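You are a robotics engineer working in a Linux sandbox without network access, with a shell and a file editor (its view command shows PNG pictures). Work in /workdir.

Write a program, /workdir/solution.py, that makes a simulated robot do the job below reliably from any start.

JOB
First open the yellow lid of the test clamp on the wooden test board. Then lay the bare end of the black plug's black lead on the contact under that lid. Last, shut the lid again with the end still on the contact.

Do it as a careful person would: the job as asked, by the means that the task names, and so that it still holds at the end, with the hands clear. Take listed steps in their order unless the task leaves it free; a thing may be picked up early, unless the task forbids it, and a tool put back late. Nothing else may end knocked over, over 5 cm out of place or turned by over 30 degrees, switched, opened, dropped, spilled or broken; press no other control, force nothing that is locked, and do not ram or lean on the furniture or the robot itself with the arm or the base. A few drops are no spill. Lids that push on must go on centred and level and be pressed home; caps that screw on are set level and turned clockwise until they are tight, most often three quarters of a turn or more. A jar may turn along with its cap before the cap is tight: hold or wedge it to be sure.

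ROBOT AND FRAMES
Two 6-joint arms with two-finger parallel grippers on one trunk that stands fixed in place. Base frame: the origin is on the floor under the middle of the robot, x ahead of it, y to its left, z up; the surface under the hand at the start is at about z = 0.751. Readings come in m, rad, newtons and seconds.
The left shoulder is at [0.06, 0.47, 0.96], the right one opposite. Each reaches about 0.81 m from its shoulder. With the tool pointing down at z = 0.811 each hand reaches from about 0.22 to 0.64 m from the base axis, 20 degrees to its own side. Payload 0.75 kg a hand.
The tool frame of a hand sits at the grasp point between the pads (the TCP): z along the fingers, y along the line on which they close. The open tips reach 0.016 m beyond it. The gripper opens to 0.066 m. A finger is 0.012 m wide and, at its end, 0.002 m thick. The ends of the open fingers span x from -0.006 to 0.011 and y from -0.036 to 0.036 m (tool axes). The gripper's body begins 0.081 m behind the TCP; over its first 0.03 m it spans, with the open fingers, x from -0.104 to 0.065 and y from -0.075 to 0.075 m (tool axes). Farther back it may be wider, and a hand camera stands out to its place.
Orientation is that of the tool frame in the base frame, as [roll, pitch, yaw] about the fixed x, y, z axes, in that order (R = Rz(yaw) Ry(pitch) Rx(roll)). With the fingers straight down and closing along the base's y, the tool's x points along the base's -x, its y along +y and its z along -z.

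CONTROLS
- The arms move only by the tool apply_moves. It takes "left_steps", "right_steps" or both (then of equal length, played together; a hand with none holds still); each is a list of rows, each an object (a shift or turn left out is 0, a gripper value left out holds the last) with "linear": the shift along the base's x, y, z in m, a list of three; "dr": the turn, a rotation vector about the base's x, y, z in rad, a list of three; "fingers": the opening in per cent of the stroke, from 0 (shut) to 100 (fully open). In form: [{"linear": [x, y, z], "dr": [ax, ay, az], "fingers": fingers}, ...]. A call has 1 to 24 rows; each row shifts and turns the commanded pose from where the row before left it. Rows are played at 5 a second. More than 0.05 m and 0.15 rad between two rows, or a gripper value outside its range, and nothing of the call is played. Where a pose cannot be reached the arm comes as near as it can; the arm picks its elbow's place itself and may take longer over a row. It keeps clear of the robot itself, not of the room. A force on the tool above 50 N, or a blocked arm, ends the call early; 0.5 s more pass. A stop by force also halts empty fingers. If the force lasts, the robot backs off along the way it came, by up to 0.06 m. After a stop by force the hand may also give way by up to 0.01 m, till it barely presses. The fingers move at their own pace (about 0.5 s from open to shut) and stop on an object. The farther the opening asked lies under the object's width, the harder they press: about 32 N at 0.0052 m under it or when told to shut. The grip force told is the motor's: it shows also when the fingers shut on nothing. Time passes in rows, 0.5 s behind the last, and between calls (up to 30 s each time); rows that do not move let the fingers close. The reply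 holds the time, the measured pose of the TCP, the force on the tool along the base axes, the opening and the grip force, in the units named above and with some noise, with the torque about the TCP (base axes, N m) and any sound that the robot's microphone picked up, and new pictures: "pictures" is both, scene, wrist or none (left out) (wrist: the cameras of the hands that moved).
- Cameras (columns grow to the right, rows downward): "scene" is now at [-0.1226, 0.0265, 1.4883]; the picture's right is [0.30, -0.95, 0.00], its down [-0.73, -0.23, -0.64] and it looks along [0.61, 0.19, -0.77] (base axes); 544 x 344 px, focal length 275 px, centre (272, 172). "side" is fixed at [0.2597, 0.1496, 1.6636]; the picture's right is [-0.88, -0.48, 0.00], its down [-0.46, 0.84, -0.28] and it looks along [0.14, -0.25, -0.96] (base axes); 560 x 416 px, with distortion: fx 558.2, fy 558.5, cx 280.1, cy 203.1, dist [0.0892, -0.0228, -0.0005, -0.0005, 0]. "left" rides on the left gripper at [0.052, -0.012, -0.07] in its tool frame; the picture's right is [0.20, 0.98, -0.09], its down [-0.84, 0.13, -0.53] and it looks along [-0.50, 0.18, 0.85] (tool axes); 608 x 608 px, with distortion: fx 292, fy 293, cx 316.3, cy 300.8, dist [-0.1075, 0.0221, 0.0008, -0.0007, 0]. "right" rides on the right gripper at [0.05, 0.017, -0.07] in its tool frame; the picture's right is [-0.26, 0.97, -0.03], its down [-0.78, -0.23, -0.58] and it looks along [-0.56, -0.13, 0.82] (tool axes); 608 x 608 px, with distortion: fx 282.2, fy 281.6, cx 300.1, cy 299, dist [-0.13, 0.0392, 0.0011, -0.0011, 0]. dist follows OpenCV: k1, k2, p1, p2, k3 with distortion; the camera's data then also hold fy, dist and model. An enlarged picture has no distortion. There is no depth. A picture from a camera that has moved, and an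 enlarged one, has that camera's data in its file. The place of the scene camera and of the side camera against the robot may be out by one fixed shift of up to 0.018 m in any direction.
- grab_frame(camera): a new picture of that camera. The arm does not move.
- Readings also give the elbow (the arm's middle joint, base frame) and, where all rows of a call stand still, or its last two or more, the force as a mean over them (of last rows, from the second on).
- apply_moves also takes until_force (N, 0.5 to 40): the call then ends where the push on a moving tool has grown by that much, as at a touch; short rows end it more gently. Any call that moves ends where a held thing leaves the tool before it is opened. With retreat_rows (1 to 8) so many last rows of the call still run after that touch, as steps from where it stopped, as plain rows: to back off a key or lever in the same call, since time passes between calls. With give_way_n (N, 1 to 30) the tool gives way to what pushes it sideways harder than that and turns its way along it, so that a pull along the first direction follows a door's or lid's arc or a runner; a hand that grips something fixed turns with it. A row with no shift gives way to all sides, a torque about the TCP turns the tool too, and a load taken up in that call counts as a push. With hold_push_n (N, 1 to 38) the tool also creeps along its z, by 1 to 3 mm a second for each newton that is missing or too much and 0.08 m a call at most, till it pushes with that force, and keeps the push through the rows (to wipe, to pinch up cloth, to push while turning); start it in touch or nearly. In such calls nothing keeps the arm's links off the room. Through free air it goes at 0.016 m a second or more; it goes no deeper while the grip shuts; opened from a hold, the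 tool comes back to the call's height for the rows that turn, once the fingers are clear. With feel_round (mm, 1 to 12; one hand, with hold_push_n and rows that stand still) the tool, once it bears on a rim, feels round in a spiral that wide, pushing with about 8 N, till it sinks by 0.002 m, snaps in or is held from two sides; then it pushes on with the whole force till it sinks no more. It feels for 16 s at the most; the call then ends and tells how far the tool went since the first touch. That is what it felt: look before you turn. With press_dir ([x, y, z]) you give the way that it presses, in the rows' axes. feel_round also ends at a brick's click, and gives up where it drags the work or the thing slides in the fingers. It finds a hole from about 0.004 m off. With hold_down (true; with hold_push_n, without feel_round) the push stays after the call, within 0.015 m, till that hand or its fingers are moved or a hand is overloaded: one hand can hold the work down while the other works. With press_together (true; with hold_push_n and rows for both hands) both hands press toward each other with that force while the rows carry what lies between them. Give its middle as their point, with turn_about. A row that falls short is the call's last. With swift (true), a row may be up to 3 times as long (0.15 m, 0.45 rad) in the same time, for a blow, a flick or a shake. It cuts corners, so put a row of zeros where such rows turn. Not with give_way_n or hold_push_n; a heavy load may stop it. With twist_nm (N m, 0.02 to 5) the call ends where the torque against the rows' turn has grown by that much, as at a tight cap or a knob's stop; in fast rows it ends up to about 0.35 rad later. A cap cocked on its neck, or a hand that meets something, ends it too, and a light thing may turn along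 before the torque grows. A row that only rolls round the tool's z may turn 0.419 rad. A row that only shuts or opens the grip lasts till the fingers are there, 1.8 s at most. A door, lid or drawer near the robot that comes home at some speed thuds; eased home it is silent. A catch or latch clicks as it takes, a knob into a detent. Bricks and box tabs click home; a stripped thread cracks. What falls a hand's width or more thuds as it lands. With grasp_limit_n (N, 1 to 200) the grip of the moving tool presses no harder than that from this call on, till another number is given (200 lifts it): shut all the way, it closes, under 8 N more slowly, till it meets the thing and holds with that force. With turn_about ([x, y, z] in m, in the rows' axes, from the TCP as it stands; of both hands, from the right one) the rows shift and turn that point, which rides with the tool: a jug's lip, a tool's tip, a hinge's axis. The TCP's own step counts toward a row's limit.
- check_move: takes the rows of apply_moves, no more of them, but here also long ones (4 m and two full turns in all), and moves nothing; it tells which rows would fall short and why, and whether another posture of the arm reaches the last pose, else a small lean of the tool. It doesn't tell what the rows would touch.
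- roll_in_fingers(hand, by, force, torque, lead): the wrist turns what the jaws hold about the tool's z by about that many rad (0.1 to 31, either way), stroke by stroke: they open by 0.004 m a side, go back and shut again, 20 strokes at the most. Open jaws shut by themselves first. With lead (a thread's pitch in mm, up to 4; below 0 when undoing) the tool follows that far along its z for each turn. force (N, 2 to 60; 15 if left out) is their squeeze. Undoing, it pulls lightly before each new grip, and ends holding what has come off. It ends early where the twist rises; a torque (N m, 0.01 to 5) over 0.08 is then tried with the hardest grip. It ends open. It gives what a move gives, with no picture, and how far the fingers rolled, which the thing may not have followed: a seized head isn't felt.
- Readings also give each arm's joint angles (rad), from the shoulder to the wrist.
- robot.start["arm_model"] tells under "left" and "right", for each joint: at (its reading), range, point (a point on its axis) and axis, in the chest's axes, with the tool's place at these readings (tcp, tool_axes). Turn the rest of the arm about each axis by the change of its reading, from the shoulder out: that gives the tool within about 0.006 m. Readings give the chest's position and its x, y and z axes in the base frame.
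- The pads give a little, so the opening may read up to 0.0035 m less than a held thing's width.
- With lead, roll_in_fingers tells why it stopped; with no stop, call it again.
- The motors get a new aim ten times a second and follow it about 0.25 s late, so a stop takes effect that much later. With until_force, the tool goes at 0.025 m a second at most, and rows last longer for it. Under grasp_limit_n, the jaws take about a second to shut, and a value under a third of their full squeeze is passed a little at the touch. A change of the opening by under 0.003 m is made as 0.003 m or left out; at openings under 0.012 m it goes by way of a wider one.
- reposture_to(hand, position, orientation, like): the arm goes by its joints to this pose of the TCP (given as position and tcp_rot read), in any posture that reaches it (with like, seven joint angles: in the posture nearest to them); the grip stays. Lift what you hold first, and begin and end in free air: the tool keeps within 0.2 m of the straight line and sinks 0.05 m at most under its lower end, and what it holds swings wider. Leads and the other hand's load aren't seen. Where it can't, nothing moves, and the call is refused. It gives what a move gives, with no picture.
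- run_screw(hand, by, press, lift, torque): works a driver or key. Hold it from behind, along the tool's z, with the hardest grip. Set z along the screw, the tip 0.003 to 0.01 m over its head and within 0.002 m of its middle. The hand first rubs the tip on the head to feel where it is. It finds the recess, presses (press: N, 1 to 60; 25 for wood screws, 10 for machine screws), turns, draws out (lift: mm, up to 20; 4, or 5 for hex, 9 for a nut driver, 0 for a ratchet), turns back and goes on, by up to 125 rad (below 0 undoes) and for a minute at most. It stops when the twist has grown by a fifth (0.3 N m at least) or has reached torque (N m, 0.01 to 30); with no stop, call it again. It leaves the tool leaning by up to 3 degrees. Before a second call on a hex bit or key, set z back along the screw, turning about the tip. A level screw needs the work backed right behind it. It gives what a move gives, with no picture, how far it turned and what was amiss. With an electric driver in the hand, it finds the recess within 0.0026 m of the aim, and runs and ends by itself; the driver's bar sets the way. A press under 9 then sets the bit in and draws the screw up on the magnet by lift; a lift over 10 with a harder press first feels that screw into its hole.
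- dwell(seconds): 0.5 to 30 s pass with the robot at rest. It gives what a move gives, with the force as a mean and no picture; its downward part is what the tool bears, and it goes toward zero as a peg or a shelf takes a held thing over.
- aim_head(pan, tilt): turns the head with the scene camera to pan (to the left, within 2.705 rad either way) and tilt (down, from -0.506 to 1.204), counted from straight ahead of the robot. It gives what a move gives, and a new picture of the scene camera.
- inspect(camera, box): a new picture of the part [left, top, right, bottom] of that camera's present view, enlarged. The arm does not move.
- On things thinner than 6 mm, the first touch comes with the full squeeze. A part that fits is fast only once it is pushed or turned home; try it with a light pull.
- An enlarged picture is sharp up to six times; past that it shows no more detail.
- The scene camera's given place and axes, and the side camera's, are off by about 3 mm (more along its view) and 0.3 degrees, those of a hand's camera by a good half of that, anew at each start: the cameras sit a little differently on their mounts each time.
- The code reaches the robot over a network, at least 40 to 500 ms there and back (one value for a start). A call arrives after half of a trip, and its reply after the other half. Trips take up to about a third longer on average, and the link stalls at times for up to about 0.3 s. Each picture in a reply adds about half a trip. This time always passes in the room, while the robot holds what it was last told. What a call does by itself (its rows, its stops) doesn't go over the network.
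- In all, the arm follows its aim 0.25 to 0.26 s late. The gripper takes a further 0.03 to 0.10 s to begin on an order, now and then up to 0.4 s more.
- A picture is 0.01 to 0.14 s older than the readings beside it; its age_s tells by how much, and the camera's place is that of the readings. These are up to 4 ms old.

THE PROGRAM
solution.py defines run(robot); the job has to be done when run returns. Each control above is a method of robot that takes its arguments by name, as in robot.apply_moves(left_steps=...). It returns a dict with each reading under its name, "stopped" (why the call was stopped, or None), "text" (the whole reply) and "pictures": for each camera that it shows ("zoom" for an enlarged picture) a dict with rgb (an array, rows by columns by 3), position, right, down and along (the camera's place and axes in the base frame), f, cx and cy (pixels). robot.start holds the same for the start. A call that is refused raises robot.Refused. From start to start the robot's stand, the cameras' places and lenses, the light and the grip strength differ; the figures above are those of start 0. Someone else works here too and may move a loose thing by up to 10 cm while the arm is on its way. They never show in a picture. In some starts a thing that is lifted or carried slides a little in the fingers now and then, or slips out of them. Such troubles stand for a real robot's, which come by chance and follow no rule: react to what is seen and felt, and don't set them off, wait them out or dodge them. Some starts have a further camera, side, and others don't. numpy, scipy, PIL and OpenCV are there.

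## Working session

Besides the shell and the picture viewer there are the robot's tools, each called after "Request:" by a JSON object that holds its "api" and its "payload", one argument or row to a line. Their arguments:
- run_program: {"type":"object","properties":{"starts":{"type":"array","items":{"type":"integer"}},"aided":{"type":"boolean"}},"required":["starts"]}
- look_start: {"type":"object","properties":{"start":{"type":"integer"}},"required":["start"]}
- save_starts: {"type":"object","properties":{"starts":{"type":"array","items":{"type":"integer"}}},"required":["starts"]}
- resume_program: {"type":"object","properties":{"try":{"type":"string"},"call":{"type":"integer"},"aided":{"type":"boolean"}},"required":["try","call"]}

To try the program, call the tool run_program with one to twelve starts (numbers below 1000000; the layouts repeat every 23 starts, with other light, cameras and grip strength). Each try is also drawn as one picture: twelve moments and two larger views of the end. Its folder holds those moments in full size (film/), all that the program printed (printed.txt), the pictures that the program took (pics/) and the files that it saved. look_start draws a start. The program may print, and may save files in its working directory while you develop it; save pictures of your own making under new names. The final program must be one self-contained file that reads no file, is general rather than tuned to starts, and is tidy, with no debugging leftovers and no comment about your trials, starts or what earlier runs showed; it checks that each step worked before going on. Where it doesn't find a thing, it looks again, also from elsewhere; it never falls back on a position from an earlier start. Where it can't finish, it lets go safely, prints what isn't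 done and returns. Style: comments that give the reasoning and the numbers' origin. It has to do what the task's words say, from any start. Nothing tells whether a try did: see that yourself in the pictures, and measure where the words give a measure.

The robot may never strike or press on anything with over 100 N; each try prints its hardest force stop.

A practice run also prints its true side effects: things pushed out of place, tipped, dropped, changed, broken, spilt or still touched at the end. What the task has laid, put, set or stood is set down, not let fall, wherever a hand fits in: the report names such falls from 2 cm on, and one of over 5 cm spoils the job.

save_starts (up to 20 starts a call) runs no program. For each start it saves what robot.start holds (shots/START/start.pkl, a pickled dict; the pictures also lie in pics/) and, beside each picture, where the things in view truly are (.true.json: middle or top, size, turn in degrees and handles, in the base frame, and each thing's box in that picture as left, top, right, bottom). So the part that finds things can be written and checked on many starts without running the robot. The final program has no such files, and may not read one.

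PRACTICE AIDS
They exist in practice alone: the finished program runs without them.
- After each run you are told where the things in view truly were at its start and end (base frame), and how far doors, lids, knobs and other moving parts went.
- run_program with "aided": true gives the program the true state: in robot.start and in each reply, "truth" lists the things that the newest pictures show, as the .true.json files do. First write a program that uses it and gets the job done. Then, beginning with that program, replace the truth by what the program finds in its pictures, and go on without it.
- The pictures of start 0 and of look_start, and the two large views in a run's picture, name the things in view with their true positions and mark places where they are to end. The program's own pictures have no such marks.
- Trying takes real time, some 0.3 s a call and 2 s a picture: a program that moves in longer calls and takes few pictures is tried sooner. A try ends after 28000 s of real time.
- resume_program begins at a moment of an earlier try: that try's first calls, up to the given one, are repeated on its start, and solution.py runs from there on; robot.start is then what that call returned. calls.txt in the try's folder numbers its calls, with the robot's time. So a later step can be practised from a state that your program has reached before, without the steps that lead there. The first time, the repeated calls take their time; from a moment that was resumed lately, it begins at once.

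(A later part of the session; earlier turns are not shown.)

```bash
cd /workdir && cat src/b_vision.py
```

```text
# ---------------------------------------------------------------------------------- seeing

def yellowness(rgb):
    """About 0.6 to 0.8 on the lid, lit or shaded, and under 0.45 on wood."""
    return (rgb[..., :2].min(-1) - rgb[..., 2]) / (rgb.max(-1) + 15)


def ring_mean(image, inner, outer):
    """The mean over a ring round each cell; the radii are in cells."""
    distance = np.hypot(*(np.indices((2 * int(outer) + 1,) * 2) - int(outer)))
    ring = ((distance >= inner) & (distance <= outer)).astype(np.float32)
    return cv2.filter2D(image, -1, ring / ring.sum())


def yellow_spots(view):
    """Places within the arms' reach that show a yellow patch of the lid's size, best first."""
    plane = Map((0.2, 0.75), (-0.5, 0.5), TABLE_HEIGHT + LID_PLATE[1, 2], 3 * MM)
    rgb = view.colours(plane.points)
    yellow = yellowness(rgb) * np.sqrt(rgb[..., 0] / 255) * view.covers(plane.points)
    yellow = yellow.astype(np.float32)
    score = ring_mean(yellow, 0, 10) - ring_mean(yellow, 17, 22)
    return plane.point(peaks(score, 25, 4))


def screw_score(view, plane):
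    """High where a grey spot 8 mm across is ringed by even, warm-coloured wood."""
    rgb = view.colours(plane.points)
    warmth, mm = rgb[..., 0] - rgb[..., 2], MM / plane.cell
    wood = ring_mean(warmth, 6 * mm, 9 * mm)
    uneven = np.sqrt(np.maximum(ring_mean(warmth ** 2, 6 * mm, 9 * mm) - wood ** 2, 0))
    score = (wood - uneven - ring_mean(warmth, 0, 4 * mm)) / (np.abs(wood) + 15)
    return score * view.covers(plane.points)


def place_board(view, lid):
    """The board's rough frame from corner screws that go with a lid seen at `lid`, or None."""
    plane = Map((-0.3, 0.3), (-0.12, 0.4), TABLE_HEIGHT + BOARD_SCREWS[0, 2], MM,
                Pose(lid * [1, 1, 0]))
    score = screw_score(view, plane)
    cells = peaks(score, 9, 25)
    # As complex numbers, a turn and a change of scale (from the unknown height) are one factor.
    spots, worth = plane.point(cells) @ [1, 1j, 0], score[tuple(cells.T)]
    screws, middle = BOARD_SCREWS @ [1, 1j, 0], LID_PLATE.mean(0) @ [1, 1j, 0]
    best, frame = 0, None
    for first, second in ((0, 1), (0, 2), (1, 2)):
        for here in spots:
            for there in spots:
                factor = (there - here) / (screws[second] - screws[first])
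                origin = here - factor * screws[first]
                off_lid = abs(origin + factor * middle - lid @ [1, 1j, 0])
                if abs(abs(factor) - 1) > 0.08 or off_lid > 35 * MM:
                    continue
                fits = (np.abs(spots[:, None] - origin - factor * screws) < 4 * MM).any(1)
                # The breaker can hide one of the four screws.
                if fits.sum() >= 3 and worth[fits].sum() > best:
                    best = worth[fits].sum()
                    frame = Pose([origin.real, origin.imag, TABLE_HEIGHT],
                                 turn(Z * np.angle(factor)))
                    frame.p = view.pose.p + (frame.p - view.pose.p) / abs(factor)
    return frame


def refine_board(views):
    """The nudge of the scene camera that puts the board's screws where the views show them."""
    sightings = []
    for view in views:
        for screw in BOARD_SCREWS:
            plane = Map((-0.015, 0.015), (-0.015, 0.015), 0, 0.5 * MM, Pose(screw))
            score = screw_score(view, plane)[20:41, 20:41]
            for cell in peaks(score, 21, 1):
                if score[tuple(cell)] > 0.3:
                    sightings.append((view, screw,
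                                      view.project(plane.point(summit(score, cell) + 20))))
    if len({tuple(screw) for _, screw, _ in sightings}) < 3:
        return None

    def misfit(nudge):
        errors = [(view.project(screw, view.pose.nudged(nudge)) - pixel) / 0.5
                  for view, screw, pixel in sightings]
        # The board is level, and the camera's own tilt is known to 0.3 degrees.
        return np.r_[np.ravel(errors), nudge[3:5] / np.radians(0.3)]

    return least_squares(misfit, np.zeros(6), loss="soft_l1", x_scale=MM).x


def lid_angle(view):
    """The opening in degrees at which the lid's outline best encloses yellow, and how well."""
    yellow = yellowness(view.rgb)
    # Summed inside an outline, this band-passed picture gives the contrast across that outline.
    rim = blur(yellow, 1.0) - blur(yellow, 3.0)
    angles = np.arange(-6, LID_OPEN + 8, 0.5)
    scores = np.zeros(len(angles))
    for index, angle in enumerate(angles):
        inside = np.zeros(yellow.shape, np.uint8)
        for box in (LID_PLATE, LID_TAB):
            # Half a millimetre comes off all round for the rounded edges.
            points = lid_pose(angle)(corners(box + [[0.5 * MM], [-0.5 * MM]]))
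            outline = cv2.convexHull(np.round(view.project(points) * 16).astype(np.int32))
            cv2.fillConvexPoly(inside, outline, 1, shift=4)
        length = np.count_nonzero(inside - cv2.erode(inside, None))
        scores[index] = rim[inside > 0].sum() / max(length, 100)
    best = int(np.argmax(ndimage.gaussian_filter1d(scores, 1)))
    return angles[best], scores[best]


def detail(rgb):
    """Lettering and grain without the light and the colour cast, which differ between cameras."""
    level = np.log(rgb.mean(-1) + 20)
    return blur(level, 1.0) - blur(level, 5.0)


def match_patches(view, reference, lid, reach):
    """Look for patches of the scene camera's `reference` up to `reach` from where `view` should
    show them. Both are flattened onto the table, the board and the lid, so that they look alike.
    Returns the patches' places, their pixels in `view` and the quality of each match.
    """
    cell, half = 0.6 * MM, 16                     # 20 mm patches hold two or three letters
    margin = int(reach / cell)
    solids = [(box, Pose()) for box in (BOARD, CLAMP_BASE, TRUNKING, BULB)]
    solids += [(box, lid_pose(lid)) for box in (LID_PLATE, LID_TAB)]
    table = np.array([[-0.15, -0.3, 0], [0.2, 0.05, 0]])
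    tops = [(table, Pose(), 20), (np.minimum(BOARD, 0.2), Pose(), 9)]
    if lid < 30:
        tops.append((LID_PLATE, lid_pose(lid), 9))
    places, pixels, quality = [], [], []
    for box, frame, spacing in tops:
        edge = np.array([[-1], [1]]) * (margin + 4) * cell
        plane = Map(*(box[:, :2] + edge).T, box[1, 2], cell, frame)
        wanted, seen = detail(reference.colours(plane.points)), detail(view.colours(plane.points))
        # Only patches with detail in two directions fix a point.
        grain = cv2.cornerMinEigenVal(wanted, 2 * half - 7)
        border = margin + half
        cells = np.mgrid[border:plane.shape[0] - border:spacing,
                         border:plane.shape[1] - border:spacing].reshape(2, -1).T
        points = plane.point(cells)
        usable = grain[tuple(cells.T)] > 2e-5
        for camera in (view, reference):
            usable &= camera.covers(points)
            for solid in solids:
                usable &= ~camera.behind(points, *solid)
        for (row, column), point in zip(cells[usable], points[usable]):
            score = cv2.matchTemplate(
                seen[row - border:row + border + 1, column - border:column + border + 1],
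                wanted[row - half:row + half + 1, column - half:column + half + 1],
                cv2.TM_CCOEFF_NORMED)
            best = np.array(np.unravel_index(np.argmax(score), score.shape))
            if score.max() > 0.55 and 0 < best.min() and best.max() < 2 * margin:
                places.append(point)
                pixels.append(plane.point(summit(score, best) - margin + [row, column]))
                quality.append(score.max())
    return np.array(places), view.project(np.reshape(pixels, (-1, 3))), np.array(quality)


def locate_camera(view, reference, lid):
    """Correct a hand camera's pose in the board's frame; returns how many patches agree on it."""
    doubt = np.r_[[10 * MM] * 3, [np.radians(3)] * 3]       # how far off the readings may be
    chance = np.random.default_rng(0)
    start, nudge = view.pose, np.zeros(6)
    for reach, tolerance in ((36 * MM, 5.0), (10 * MM, 2.5), (4 * MM, 1.5)):
        places, pixels, quality = match_patches(view, reference, lid, reach)
        if len(places) < 6:
            return 0

        def errors(scaled):
            return view.project(places, start.nudged(scaled * doubt)) - pixels

        # Fingers, glare and like letters give false matches: let triples of them vote first.
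        now = errors(nudge)
        slopes = np.stack([(errors(nudge + 0.01 * step) - now) / 0.01 for step in np.eye(6)], -1)
        best, agree = -1, None
        for _ in range(400):
            triple = chance.choice(len(places), 3, replace=False)
            slope = slopes[triple].reshape(6, 6)
            step = -np.linalg.solve(slope.T @ slope + np.eye(6), slope.T @ now[triple].ravel())
            near = np.linalg.norm(now + slopes @ step, axis=1) < tolerance
            if np.abs(nudge + step).max() < 4 and quality[near].sum() > best:
                best, agree = quality[near].sum(), near
        if agree is None:
            return 0
        nudge = least_squares(lambda scaled: np.r_[errors(scaled)[agree].ravel(), scaled],
                              nudge, loss="soft_l1").x
        view.pose = start.nudged(nudge * doubt)
    view.dbg = (places, pixels, agree)
    return int(agree.sum())


def walk(mask, start):
    """Each cell's distance from `start` along paths that stay inside the mask, in cells."""
    cells = np.argwhere(mask)
    tree = cKDTree(cells)
    graph = tree.sparse_distance_matrix(tree, 2.3, output_type="coo_matrix").tocsr()
    return cells, dijkstra(graph, indices=tree.query(start)[1])


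def against_table(view, plane):
    """Two maps: how much each cell looks like black insulation, and how much like copper."""
    rgb = blur(view.colours(plane.points), 0.7)
    # The median ignores things as small as the plug, but keeps the large black sign panel.
    table = cv2.medianBlur(rgb.astype(np.uint8), int(70 * MM / plane.cell) | 1)
    red, green, blue = cv2.split(np.log((rgb + 10) / (table + np.float32(10))))
    # Insulation is darker than the brownish table, and bluer even where it glints. Copper is
    # bright where it mirrors the light, and red where it doesn't.
    return np.clip(blue - 2 * red, -1, 1), np.clip(np.maximum(red, 2 * (red - green)), -1, 1)


def trace_lead(view):
    """The black lead on the table, as points 2 mm apart from near its free end to the plug."""
    plane = Map(*LEAD_AREA[:, :2].T, LEAD_RADIUS, MM)
    black = against_table(view, plane)[0]
    free = view.covers(plane.points) & ~view.behind(plane.points, BOARD + [[-3 * MM], [3 * MM]])
    for level in (0.45, 0.33, 0.6, 0.25):         # glints break the line up, shadows widen it
        mask = ((black > level) & free).astype(np.uint8)
        mask = cv2.morphologyEx(mask, cv2.MORPH_CLOSE, np.ones((3, 3), np.uint8))
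        count, labels, stats, _ = cv2.connectedComponentsWithStats(mask)
        for label in range(1, count):
            if not 1500 < stats[label, cv2.CC_STAT_AREA] < 6000:
                continue
            shape = labels == label
            depth = ndimage.distance_transform_edt(ndimage.binary_fill_holes(shape))
            cells, far = walk(shape, np.unravel_index(np.argmax(depth), depth.shape))
            # The plug is 34 mm across; the insulation is 7 mm wide and ends 250 mm from it.
            width = np.count_nonzero(far > 50) / max(far.max() - 50, 1)
            view.dbg = (level, depth.max(), far.max(), width)
            if 10 < depth.max() < 26 and 170 < far.max() < 290 and width < 14:
                back = far.max() - far
                return plane.point([cells[np.abs(back - step) < 2].mean(0)
                                    for step in np.arange(0, far.max() - 20, 2)])
    return None


def bar_contrast(image, start, stop, cell):
    """How far a 5 mm wide bar, from `start` to `stop` along the rows from each cell, stands out
    from the strips on both of its sides."""
    def strip(left, right):
        reach = round(max(abs(start), abs(stop)) / cell)
        along, across = np.ogrid[-reach:reach + 1, -20:21]
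        kernel = ((along * cell >= start) & (along * cell <= stop)
                  & (across * cell >= left) & (across * cell <= right)).astype(np.float32)
        return cv2.filter2D(image, -1, kernel / kernel.sum())

    sides = np.maximum(strip(-9 * MM, -5 * MM), strip(5 * MM, 9 * MM))
    return strip(-2.5 * MM, 2.5 * MM) - sides


def find_bare_end(view, near, toward):
    """Where the insulation meets the 17 mm of bare copper, as a frame whose x points to the tip.
    Looks round the point `near` for an end that heads roughly `toward`; None if none shows."""
    plane = Map((-0.075, 0.075), (-0.075, 0.075), 0, 0.5 * MM, Pose(near))
    maps = cv2.merge(against_table(view, plane)) * view.covers(plane.points)[..., None]
    middle = (np.array(plane.shape) - 1) / 2
    within = np.linalg.norm(plane.points - near, axis=-1) < 50 * MM
    best, end = 0.15, None
    for angle in toward + np.arange(-72, 73, 3):
        upright = cv2.warpAffine(maps, cv2.getRotationMatrix2D(middle, -angle, 1), plane.shape)
        black = bar_contrast(upright[..., 0], -20 * MM, -0.5 * MM, plane.cell)
        copper = bar_contrast(upright[..., 1], 0.5 * MM, 16 * MM, plane.cell)
        score = np.sqrt(np.maximum(black, 0) * np.maximum(copper, 0)) * within
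        if score.max() > best:
            offset = (np.unravel_index(np.argmax(score), score.shape) - middle) * plane.cell
            best, end = score.max(), Pose(near, about(Z, angle)) @ Pose([*offset, 0])
    view.dbg = best
    return end
```

```bash
cd /workdir && cat src/c_arm.py src/d_job.py
```

```text
# ---------------------------------------------------------------------------------- the arms

class Arm:
    """Moves one arm so that its readings, not merely its command, arrive at a pose.

    Friction makes each joint trail its command by a fixed angle, its play, in whichever way it
    last turned; the shoulder's play alone is a centimetre at the tool. So the command is led by
    that play, plus an offset for the sag that is learnt from each move through free air.
    """

    JOINTS = [0, 1, 3, 4, 5, 6]           # the third of the seven readings isn't a joint
    PLAY = np.array([3.5, 21.0, 8.0, 2.7, 4.8, 3.5]) / 1000    # rad, fitted to to-and-fro moves
    SAG = np.array([0, -36.0, 0, 0, 0, 0]) / 1000              # from the same fit

    def __init__(self, robot, side):
        self.robot, self.side = robot, side
        model = robot.start["arm_model"][side]
        chest = Pose(robot.start["chest position"])
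        self.rest = np.array(model["at"])[self.JOINTS]
        self.limits = np.array(model["range"])[self.JOINTS]
        self.pivots = chest(np.array(model["point"])[self.JOINTS])
        self.axes = [unit(np.array(model["axis"][joint])) for joint in self.JOINTS]
        axes = Rotation.from_matrix(np.array(model["tool_axes"]).T).as_matrix()
        self.tool = chest @ Pose(model["tcp"], axes)
        self.sag = self.SAG.copy()
        self.read(robot.start)
        self.start_afresh()

    def read(self, reply):
        axes = Rotation.from_euler("xyz", reply[self.side + "_tcp_rot"]).as_matrix()
        self.pose = Pose(reply[self.side + "_position"], axes)
        self.width = reply[self.side + "_gripper_width"]
        # The pose is read more finely than the joint angles, so they are refined from it.
        angles = np.array(reply[self.side + "_joint angles"])[self.JOINTS]
        self.angles = self.angles_for(self.pose, angles)

    def start_afresh(self):
        """Take the command to stand where the arm is, as at the start or after a stop."""
        self.command, self.wanted = self.pose, self.angles
        self.lead = np.clip(-self.sag, -self.PLAY, self.PLAY)

    def pose_at(self, angles):
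        """The tool's pose at these joint angles, and its Jacobian."""
        moved, axes, pivots = Pose(), [], []
        for axis, pivot, angle in zip(self.axes, self.pivots, angles - self.rest):
            axes.append(moved.R @ axis)
            pivots.append(moved(pivot))
            moved = moved @ Pose(pivot, turn(axis * angle)) @ Pose(-pivot)
        pose = moved @ self.tool
        return pose, np.hstack([np.cross(axes, pose.p - np.array(pivots)), axes]).T

    def angles_for(self, pose, angles):
        """The joint angles that come nearest to a pose, by damped Newton steps from `angles`."""
        for _ in range(25):
            now, jacobian = self.pose_at(angles)
            step = np.linalg.solve(jacobian.T @ jacobian + 1e-5 * np.eye(6),
                                   jacobian.T @ now.way_to(pose))
            angles = np.clip(angles + step / max(1, np.abs(step).max() / 0.3), *self.limits.T)
            if np.abs(step).max() < 1e-5:
                break
        return angles

    def follow(self, poses, stride, fingers=None, touching=False):
        """Pass through the poses in rows of at most `stride` metres; True unless stopped.

        With `touching`, what the arm falls short is put down to the touch and not to sag.
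        """
        if not touching:
            self.wanted = self.angles
        rows, start = [], self.pose_at(self.wanted)[0]
        for goal in poses:
            way = start.way_to(goal)
            count = int(max(np.linalg.norm(way[:3]) / stride, np.linalg.norm(way[3:]) / 0.1)) + 1
            for index in range(1, count + 1):
                angles = self.angles_for(start.nudged(way * index / count), self.wanted)
                # A turn of one encoder step (1.5 mrad) or more is led by all of the play.
                lead = self.lead + (angles - self.wanted) / 0.0015 * 2 * self.PLAY
                lead = np.clip(lead, -self.PLAY, self.PLAY)
                if np.abs(lead - self.lead).max() > 0.01:
                    rows += self.rows_to(self.wanted + lead)    # take up the play before moving
                rows += self.rows_to(angles + lead)
                self.wanted, self.lead = angles, lead
            start = goal
        rows += [{"linear": [0, 0, 0]} for _ in range(2)]       # the joints creep for a moment
        if fingers is not None:
            rows[0]["fingers"] = fingers
        for first in range(0, len(rows), 24):
            reply = self.robot.apply_moves(**{self.side + "_steps": rows[first:first + 24]})
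            self.read(reply)
            if reply["stopped"]:
                print(f"The {self.side} arm was stopped: {reply['stopped']}")
                self.start_afresh()
                return False
        if not touching:
            self.sag += np.clip(self.wanted - self.angles, -0.03, 0.03)
        return True

    def rows_to(self, angles):
        """Rows, within a row's limits, that take the command to these angles plus the sag."""
        goal = self.pose_at(angles + self.sag)[0]
        way, self.command = self.command.way_to(goal), goal
        count = int(max(np.linalg.norm(way[:3]) / 0.045, np.linalg.norm(way[3:]) / 0.14)) + 1
        return [{"linear": (way[:3] / count).tolist(), "dr": (way[3:] / count).tolist()}
                for _ in range(count)]


# ---------------------------------------------------------------------------------- the job

def lean(yaw, pitch, roll=0):
    """Tool axes with the fingers `pitch` degrees off straight down, toward the heading `yaw`."""
    return about(Z, yaw) @ about(Y, -pitch) @ DOWN @ about(Z, roll)


def mm(x, y, z):
    return np.array([x, y, z]) * MM


TIPS = mm(2, 0, 16)


class Job:
    def __init__(self, robot):
        self.robot = robot
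        self.arm = Arm(robot, "right")
        self.board = Pose()
        self.offset, self.twist = np.zeros(3), np.eye(3)

    def enlarge(self, points):
        wide = View(self.wide, self.board.inverse())
        pixels = wide.project(points)
        low = np.maximum(pixels.min(0), 0)
        high = np.minimum(pixels.max(0) + 1, wide.rgb.shape[1::-1])
        reply = self.robot.inspect(camera="scene", box=[int(edge) for edge in (*low, *high)])
        return View(reply["pictures"]["zoom"], self.board.inverse())

    def find_board(self):
        self.wide = self.robot.aim_head(pan=-0.1, tilt=0.88)["pictures"]["scene"]
        for spot in yellow_spots(View(self.wide)):
            whole = self.enlarge(spot + corners(np.array([mm(-150, -90, -30), mm(150, 370, -30)])))
            frame = place_board(whole, spot)
            if frame is None:
                continue
            self.board, camera = frame, whole.pose
            whole.pose = frame.inverse() @ camera
            nudge = refine_board([whole, self.enlarge(corners(BOARD + [[-0.02], [0.02]]))])
            self.board = camera @ whole.pose.nudged(nudge).inverse()
            return

    def look_at_clamp(self):
        self.reference = self.enlarge(corners(np.array([mm(-150, -200, 10), mm(135, 170, 10)])))
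        self.lid, score = lid_angle(self.reference)
        print("lid", self.lid, score)

    def reading_for(self, point, axes, tip):
        pose = Pose(point, axes) @ Pose(-tip)
        return self.board @ Pose(pose.p - self.offset, pose.R @ self.twist.T)

    def hand(self):
        read = self.board.inverse() @ self.arm.pose
        return Pose(read.p + self.offset, read.R @ self.twist)

    def move(self, points, axes, tip=TIPS, stride=0.02, **how):
        done = self.arm.follow([self.reading_for(point, axes, tip) for point in points], stride, **how)
        print("  to", (points[-1] / MM).round(), "off", ((self.hand()(tip) - points[-1]) / MM).round(1), self.arm.width, self.robot.note())
        return done

    def settle(self, point, axes, tip=TIPS, within=2 * MM, **how):
        for _ in range(4):
            self.move([point], axes, tip, stride=0.01, **how)
            if np.linalg.norm(self.hand()(tip) - point) < within:
                break

    def fix_hand(self):
        picture = self.robot.grab_frame(camera="right")["pictures"]["right"]
        view = View(picture, self.arm.pose.inverse())
        mount, view.pose = view.pose, self.hand() @ view.pose
        count = locate_camera(view, self.reference, self.lid)
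        true, read = view.pose @ mount.inverse(), self.board.inverse() @ self.arm.pose
        print("fix", count, (self.hand().way_to(true) * np.r_[[1000] * 3, [57.3] * 3]).round(1))
        if count >= 35:
            self.offset, self.twist = true.p - read.p, read.R.T @ true.R
            return view

    def park(self):
        self.move([mm(-60, -300, 330)], lean(30, 10))

    def open_lid(self):
        axes, tip = lean(20, 50, -90), mm(2, 33, 16)
        self.move([mm(-140, -20, 130)], axes, tip, fingers=100)
        self.move([mm(-130, 0, 90)], axes, tip)
        self.fix_hand()
        under = lid_pose(self.lid)(mm(-87, 0, 27))
        self.settle(under + mm(-30, 0, 8), axes, tip)
        self.fix_hand()
        self.settle(under + mm(-20, 0, 0), axes, tip)
        self.move([under], axes, tip, stride=0.005, touching=True)
        self.robot.grab_frame(camera="right")
        angles = np.linspace(self.lid, 103, 18)
        for part in np.split(angles, 6):
            self.move([lid_pose(a)(mm(-87, 0, 37)) for a in part], axes, tip, stride=0.006, touching=True)
            self.robot.grab_frame(camera="right")
        self.move([mm(-40, -10, 130), mm(-70, -60, 200)], axes, tip)
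        self.park()
        self.look_at_clamp()

    def lay_lead(self):
        self.enlarge(corners(np.array([mm(-100, -90, 27), mm(0, 50, 27)])))
        lead = trace_lead(self.enlarge(corners(LEAD_AREA)))
        close = self.enlarge(lead[0] + corners(np.array([mm(-80, -80, 0), mm(80, 80, 0)])))
        end = find_bare_end(close, lead[0], heading(lead[0] - lead[12]))
        print("end", end.p, heading(end.R[:, 0]))
        axes, spot = lean(heading(end.R[:, 0]), 22), end(mm(-8, 0, 0)) * [1, 1, 0]
        self.move([spot + mm(0, 0, 90)], axes)
        self.fix_hand()
        self.settle(spot + mm(0, 0, 30), axes)
        self.fix_hand()
        self.settle(spot + mm(0, 0, 15), axes, fingers=35)
        for height in (8, 4, 2, 0, -2, -4):
            self.move([spot + mm(0, 0, height)], axes, stride=0.004, touching=True)
        self.robot.grab_frame(camera="right")
        self.move([spot + mm(0, 0, -4)], axes, fingers=0, touching=True)
        self.move([spot + mm(0, 0, -4)], axes, fingers=0, touching=True)
        self.robot.grab_frame(camera="right")
        self.move([spot + mm(-15, -10, 55)], axes, stride=0.01)
        self.robot.grab_frame(camera="right")
        axes = lean(75, 22)
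        self.move([mm(-44, -90, 60)], axes, stride=0.01)
        self.move([mm(-44, -30, 60)], axes, stride=0.01)
        self.fix_hand()
        self.settle(mm(-44, -6, 45), axes)
        self.enlarge(corners(np.array([mm(-100, -90, 27), mm(0, 50, 27)])))
        self.enlarge(corners(LEAD_AREA))
        for height in (35, 31, 29, 27, 25):
            self.move([mm(-44, -6, height)], axes, stride=0.004, touching=True)
        self.enlarge(corners(np.array([mm(-100, -90, 27), mm(0, 50, 27)])))
        self.move([mm(-44, -6, 25)], axes, fingers=25, touching=True)
        self.robot.grab_frame(camera="right")
        self.move([mm(-44, -10, 50), mm(-60, -60, 150)], axes, stride=0.01)
        self.park()
        self.enlarge(corners(np.array([mm(-100, -90, 27), mm(0, 50, 27)])))
        self.look_at_clamp()

    def shut_lid(self):
        axes, tip = lean(85, 45), mm(2, -33, 16)
        self.move([mm(0, -70, 130)], axes, tip, fingers=100)
        self.fix_hand()
        self.settle(mm(42, -55, 100), axes, tip)
        self.move([mm(42, -15, 97)], axes, tip, stride=0.01)
        self.robot.grab_frame(camera="right")
        angles = np.linspace(self.lid, -4, 18)
        for part in np.split(angles, 6):
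            self.move([lid_pose(a)(mm(-66, -15, 42)) for a in part], axes, tip, stride=0.006, touching=True)
        self.robot.grab_frame(camera="right")
        self.move([mm(-66, -40, 100)], axes, tip)
        self.park()
        self.look_at_clamp()
        self.enlarge(corners(np.array([mm(-100, -90, 27), mm(0, 50, 27)])))


def run(robot):
    job = Job(robot)
    Arm(robot, "left").follow([Pose([0.28, 0.36, 1.12], DOWN)], 0.04)
    job.arm.follow([Pose([0.3, -0.36, 1.12], DOWN)], 0.04)
    job.find_board()
    job.look_at_clamp()
    job.open_lid()
    job.lay_lead()
    job.shut_lid()
```

```bash
cd /workdir && ls runs/007_start8 runs/007_start8/pics runs/007_start8/film && cat runs/007_start8/printed.txt && cat dev/util.py dev/mont.py
```

```text
runs/007_start8:
calls.txt
film
film.png
log.pkl
pics
printed.txt
solution.py

runs/007_start8/film:
00_0s.png
01_12s.png
02_25s.png
03_37s.png
04_48s.png
05_61s.png
06_72s.png
07_84s.png
08_95s.png
09_113s.png
10_127s.png
11_137s.png

runs/007_start8/pics:
000_left.json
000_left.png
000_right.json
000_right.png
000_scene.json
000_scene.png
000_side.json
000_side.png
003_scene.json
003_scene.png
004_zoom.json
004_zoom.png
005_zoom.json
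005_zoom.png
006_zoom.json
006_zoom.png
010_right.json
010_right.png
013_right.json
013_right.png
017_right.json
017_right.png
019_right.json
019_right.png
021_right.json
021_right.png
024_right.json
024_right.png
026_right.json
026_right.png
029_right.json
029_right.png
031_right.json
031_right.png
035_zoom.json
035_zoom.png
036_zoom.json
036_zoom.png
037_zoom.json
037_zoom.png
039_zoom.json
039_zoom.png
042_right.json
042_right.png
047_right.json
047_right.png
058_right.json
058_right.png
061_right.json
061_right.png
064_right.json
064_right.png
068_right.json
068_right.png
070_zoom.json
070_zoom.png
071_zoom.json
071_zoom.png
078_zoom.json
078_zoom.png
081_right.json
081_right.png
085_zoom.json
085_zoom.png
086_zoom.json
086_zoom.png
088_right.json
088_right.png
092_right.json
092_right.png
101_right.json
101_right.png
105_zoom.json
105_zoom.png
106_zoom.json
106_zoom.png
lid 0.0 0.16718628721417123
  to [-140.  -20.  130.] off [-9.8  1.2 -5.8] 0.0659 #7 F[ -6 -15   3] lid -0.0 end [  69 -133    2] 20.0 0
  to [-130.    0.   90.] off [-1.3 -0.5  0.2] 0.0659 #8 F[ -7 -14   4] lid -0.0 end [  69 -133    2] 20.0 0
fix 392 [ 7.8  0.8  8.3  0.3  1.6 -1.5]
  to [-117.    0.   35.] off [-1.4  0.5 -1. ] 0.0659 #10 F[-1  2  5] lid -0.0 end [  69 -133    2] 20.0 0
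fix 389 [ 1.5 -1.9  0.2 -0.2 -0.  -0.4]
  to [-107.    0.   27.] off [0.7 0.5 0.4] 0.0659 #12 F[ -8 -12   7] lid -0.0 end [  69 -133    2] 20.0 0
  to [-87.   0.  27.] off [ 0.1 -0.6 -1. ] 0.0659 #13 F[ -9 -14   6] lid -0.0 end [  69 -133    2] 20.0 0
  to [-84.   0.  55.] off [-0.4 -1.7 -4.3] 0.0659 #15 F[  0  -1 -10] lid 11.4 end [  69 -133    2] 20.0 0
  to [-72.   0.  80.] off [-0.5 -0.7 -3.7] 0.0659 #17 F[  1   2 -10] lid 28.4 end [  69 -133    2] 20.0 0
  to [-52.   0. 100.] off [-1.1  0.  -4.9] 0.0659 #19 F[-1 -2 -9] lid 44.6 end [  69 -133    2] 20.0 0
  to [-28.   0. 113.] off [-1.3 -2.3 -5.2] 0.0659 #21 F[-10 -15   3] lid 63.4 end [  69 -133    2] 20.0 0
  to [ -1.   0. 117.] off [-2.2 -1.3 -3.9] 0.0659 #23 F[-13 -16   3] lid 82.5 end [  69 -133    2] 20.0 0
  to [ 26.   0. 113.] off [-4.  -0.3 -2.4] 0.0659 #25 F[-18 -20   7] lid 100.0 end [  69 -133    2] 20.0 0
  to [-70. -60. 200.] off [ 0.2 -0.4 -0.9] 0.0659 #27 F[ 9 15 -4] lid 91.4 end [  69 -133    2] 20.0 0
  to [ -60. -300.  330.] off [  2.3 -11.1   0.3] 0.0659 #28 F[-14  -6 -10] lid 91.4 end [  69 -133    2] 20.0 0
lid 90.5 0.1573599134172712
end [ 0.06615512 -0.13352287  0.002     ] 15.673360411408506
  to [  58. -136.   90.] off [-1.9 -4.1 -5.3] 0.0659 #33 F[-15 -12   3] lid 91.4 end [  69 -133    2] 20.0 0
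fix 162 [-6.2  4.7  4.   0.5 -0.1  0.1]
  to [  58. -136.   30.] off [-2.6 -0.1 -3. ] 0.0659 #35 F[-15 -11   5] lid 91.4 end [  69 -133    2] 20.0 0
  to [  58. -136.   30.] off [2.1 0.9 1.3] 0.0659 #36 F[ 4  4 -6] lid 91.4 end [  69 -133    2] 20.0 0
  to [  58. -136.   30.] off [-0.4  0.5 -0.6] 0.0659 #37 F[16 12 -8] lid 91.4 end [  69 -133    2] 20.0 0
fix 98 [ 0.6 -0.1  0.  -0.3  0.1 -0.3]
  to [  58. -136.   15.] off [-2.2 -1.2 -1. ] 0.0232 #39 F[0 1 6] lid 91.4 end [  69 -133    2] 20.0 0
  to [  58. -136.   15.] off [1.2 0.2 0.3] 0.0232 #40 F[-16 -12   5] lid 91.4 end [  69 -133    2] 20.0 0
  to [  58. -136.    8.] off [3.  1.5 3.3] 0.0232 #41 F[-5 -3  6] lid 91.4 end [  69 -133    2] 20.0 0
  to [  58. -136.    4.] off [2.1 0.8 2.3] 0.0232 #42 F[-7 -5  6] lid 91.4 end [  69 -133    2] 20.0 0
  to [  58. -136.    2.] off [2.4 1.1 2.8] 0.0232 #43 F[-5 -3  6] lid 91.4 end [  69 -133    2] 20.0 0
  to [  58. -136.    0.] off [2.1 0.9 3.6] 0.0232 #44 F[-6 -5  7] lid 91.4 end [  69 -133    2] 20.0 0
  to [  58. -136.   -2.] off [2.6 1.2 5.6] 0.0234 #45 F[-9 -6  9] lid 91.4 end [  69 -133    2] 20.0 0
  to [  58. -136.   -4.] off [3.3 1.4 7.8] 0.0234 #46 F[-8 -6  9] lid 91.4 end [  69 -133    2] 20.0 0
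  to [  58. -136.   -4.] off [ 5.9 -0.6  7.9] 0.0051 #48 F[1 2 8] lid 91.4 end [  70 -134    2] 16.0 1
  to [  58. -136.   -4.] off [ 5.9 -0.6  7.9] 0.0051 #49 F[1 0 8] lid 91.4 end [  70 -134    2] 16.0 1
  to [  43. -146.   55.] off [-0.7  0.2 -1.7] 0.0051 #51 F[16 12 -8] lid 91.4 end [  48 -142   51] 16.0 2
  to [-44. -90.  60.] off [-0.3  0.7  2.9] 0.0051 #53 F[-7 -7 -6] lid 91.4 end [-38 -82  64] 75.0 1
  to [-44. -30.  60.] off [-0.4 -0.3 -3.1] 0.0051 #54 F[-15 -15   2] lid 91.4 end [-38 -23  58] 75.0 1
fix 167 [ 6.4  1.6  1.2  2.1 -1.8 -0.4]
  to [-44.  -6.  45.] off [0.2 0.6 0.9] 0.0051 #56 F[-16 -17   2] lid 91.4 end [-45   0  45] 75.0 2
  to [-44.  -6.  35.] off [-2.5  0.8 -0. ] 0.0051 #59 F[2 4 5] lid 91.4 end [-47   1  34] 75.0 2
  to [-44.  -6.  31.] off [-2.8  0.9 -0.4] 0.0051 #60 F[2 2 6] lid 91.4 end [-47   1  30] 75.0 2
  to [-44.  -6.  29.] off [-2.6  1.2  1.1] 0.0051 #61 F[2 3 6] lid 91.4 end [-47   1  29] 75.0 2
  to [-44.  -6.  27.] off [-1.8  1.8  2.7] 0.0051 #62 F[2 2 8] lid 91.4 end [-47   1  29] 75.0 1
  to [-44.  -6.  25.] off [-1.2  2.7  4.5] 0.0051 #63 F[2 2 9] lid 91.4 end [-46   2  29] 75.0 1
  to [-44.  -6.  25.] off [-2.2  3.4  4.2] 0.0158 #65 F[-3 -2 11] lid 91.4 end [-44  -2  34] 66.0 12
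  to [-60. -60. 150.] off [ 0.8 -1.  -0.2] 0.0161 #67 F[16 16 -3] lid 91.4 end [-40  -6  35] 57.0 14
  to [ -60. -300.  330.] off [2.9 0.6 7.3] 0.0161 #68 F[ 4  2 -5] lid 91.4 end [-40  -6  35] 57.0 14
lid 90.5 0.15765177408854167
  to [  0. -70. 130.] off [-5.9 -2.4 -8.9] 0.0659 #71 F[-14  -9   3] lid 91.4 end [-40  -6  35] 57.0 14
fix 293 [ 2.2 -0.5  0.4  0.2 -1.8 -1.3]
  to [ 42. -55. 100.] off [ 0.3 -0.3 -1.6] 0.0659 #73 F[-18 -10   2] lid 91.4 end [-40  -6  35] 57.0 14
  to [ 42. -15.  97.] off [-1.  -0.2 -2.1] 0.0659 #74 F[-18 -14   3] lid 91.4 end [-40  -6  35] 57.0 14
  to [ -0. -15.  97.] off [ 1.9 -1.2  1.2] 0.0659 #76 F[18 13 -7] lid 80.4 end [-40  -6  35] 57.0 14
  to [-20. -15.  94.] off [ 1.3 -1.   2.1] 0.0659 #77 F[17 12 -7] lid 62.7 end [-40  -6  35] 57.0 14
  to [-37. -15.  86.] off [ 0.6 -1.3  2.4] 0.0659 #78 F[16 12 -8] lid 45.5 end [-40  -6  35] 57.0 14
  to [-52. -15.  73.] off [ 0.2 -1.9  2.9] 0.0659 #79 F[4 1 5] lid 28.4 end [-40  -6  35] 57.0 14
  to [-62. -15.  56.] off [ 0.7 -2.6  2.9] 0.0659 #80 F[4 2 5] lid 11.1 end [-40  -5  33] 57.0 13
  to [-67. -15.  37.] off [ 2.7 -1.5 10.6] 0.0659 #81 F[-2 -2 10] heard: click lid 0.6 end [-39  -5  29] 57.0 1
  to [-66. -40. 100.] off [ 1.4 -2.5  3.7] 0.0659 #83 F[12 12 -9] lid 0.0 end [-39  -5  29] 58.0 0
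  to [ -60. -300.  330.] off [2.1 8.7 1. ] 0.0659 #84 F[-14  -5 -11] lid 0.0 end [-39  -5  29] 58.0 0
lid 0.0 0.16690596094671287
import sys; sys.path.insert(0,'/workdir/dev'); sys.path.insert(0,'/workdir')
from lib import *
def load(f):
    f=f.replace('.png','')
    c=json.load(open(f+'.json'))
    for k in ('position','right','down','along','dist'):
        if k in c: c[k]=np.array(c[k],float)
    c['rgb']=cv2.imread(f+'.png')[:,:,::-1].copy()
    return c
def rect(c,O,ex,ey,xr,yr,res):
    # rows: x from high to low; columns: y from high to low
    xs=np.arange(xr[1],xr[0],-res);ys=np.arange(yr[1],yr[0],-res)
    X,Y=np.meshgrid(xs,ys,indexing='ij')
    P=O+X.reshape(-1,1)*ex+Y.reshape(-1,1)*ey
    uv=proj(c,P).astype(np.float32)-0.5
    return cv2.remap(c['rgb'],uv[:,0].reshape(X.shape),uv[:,1].reshape(X.shape),cv2.INTER_CUBIC)
def grid(im,xr,yr,res,step=0.01):
    im=im.copy();o=im.copy()
    for x in np.arange(np.ceil(xr[0]/step)*step,xr[1],step):
        r=int(round((xr[1]-x)/res));cv2.line(o,(0,r),(im.shape[1],r),(0,255,255),1)
    for y in np.arange(np.ceil(yr[0]/step)*step,yr[1],step):
        r=int(round((yr[1]-y)/res));cv2.line(o,(r,0),(r,im.shape[0]),(0,255,255),1)
    im=cv2.addWeighted(im,0.7,o,0.3,0)
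    for x in np.arange(np.ceil(xr[0]/step)*step,xr[1],step):
        r=int(round((xr[1]-x)/res));cv2.putText(im,'%d'%round(x*1000),(0,r),0,0.4,(255,255,255),1)
    for y in np.arange(np.ceil(yr[0]/step)*step,yr[1],step):
        r=int(round((yr[1]-y)/res));cv2.putText(im,'%d'%round(y*1000),(r,10),0,0.4,(255,255,255),1)
    return im
def save(f,im): cv2.imwrite(f,im[:,:,::-1] if im.ndim==3 else im)
def tile(ims,cols):
    ims=[i if i.ndim==3 else np.dstack([i]*3) for i in ims]
    h=max(i.shape[0] for i in ims);w=max(i.shape[1] for i in ims)
    M=np.zeros(((len(ims)+cols-1)//cols*h,cols*w,3),np.uint8)
    for k,i in enumerate(ims): M[k//cols*h:k//cols*h+i.shape[0],k%cols*w:k%cols*w+i.shape[1]]=i
    return M
import sys,cv2,numpy as np
out=sys.argv[1];cols=int(sys.argv[2]);sc=float(sys.argv[3]);fs=sys.argv[4:]
ims=[cv2.resize(cv2.imread(f),None,fx=sc,fy=sc,interpolation=cv2.INTER_AREA if sc<1 else cv2.INTER_CUBIC) for f in fs]
h=max(i.shape[0] for i in ims);w=max(i.shape[1] for i in ims)
rows=(len(ims)+cols-1)//cols
M=np.zeros((rows*h,cols*w,3),np.uint8)
for k,i in enumerate(ims):
    i=i.copy();cv2.putText(i,'/'.join(fs[k].split('/')[-3:]).replace('/pics','')[-40:],(3,12),0,0.4,(0,255,0),1)
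    M[k//cols*h:k//cols*h+i.shape[0],k%cols*w:k%cols*w+i.shape[1]]=i
cv2.imwrite(out,M)
```

```bash
cd /workdir && P=runs/007_start8/pics && python dev/mont.py /tmp/m.png 3 0.9 $P/036_zoom.png $P/070_zoom.png $P/078_zoom.png $P/085_zoom.png $P/106_zoom.png $P/081_right.png && cat runs/007_start8/calls.txt | head -5
```

```text
1 2.4 s apply_moves
2 4.8 s apply_moves
3 6.1 s aim_head
4 6.3 s inspect
5 6.6 s inspect
```

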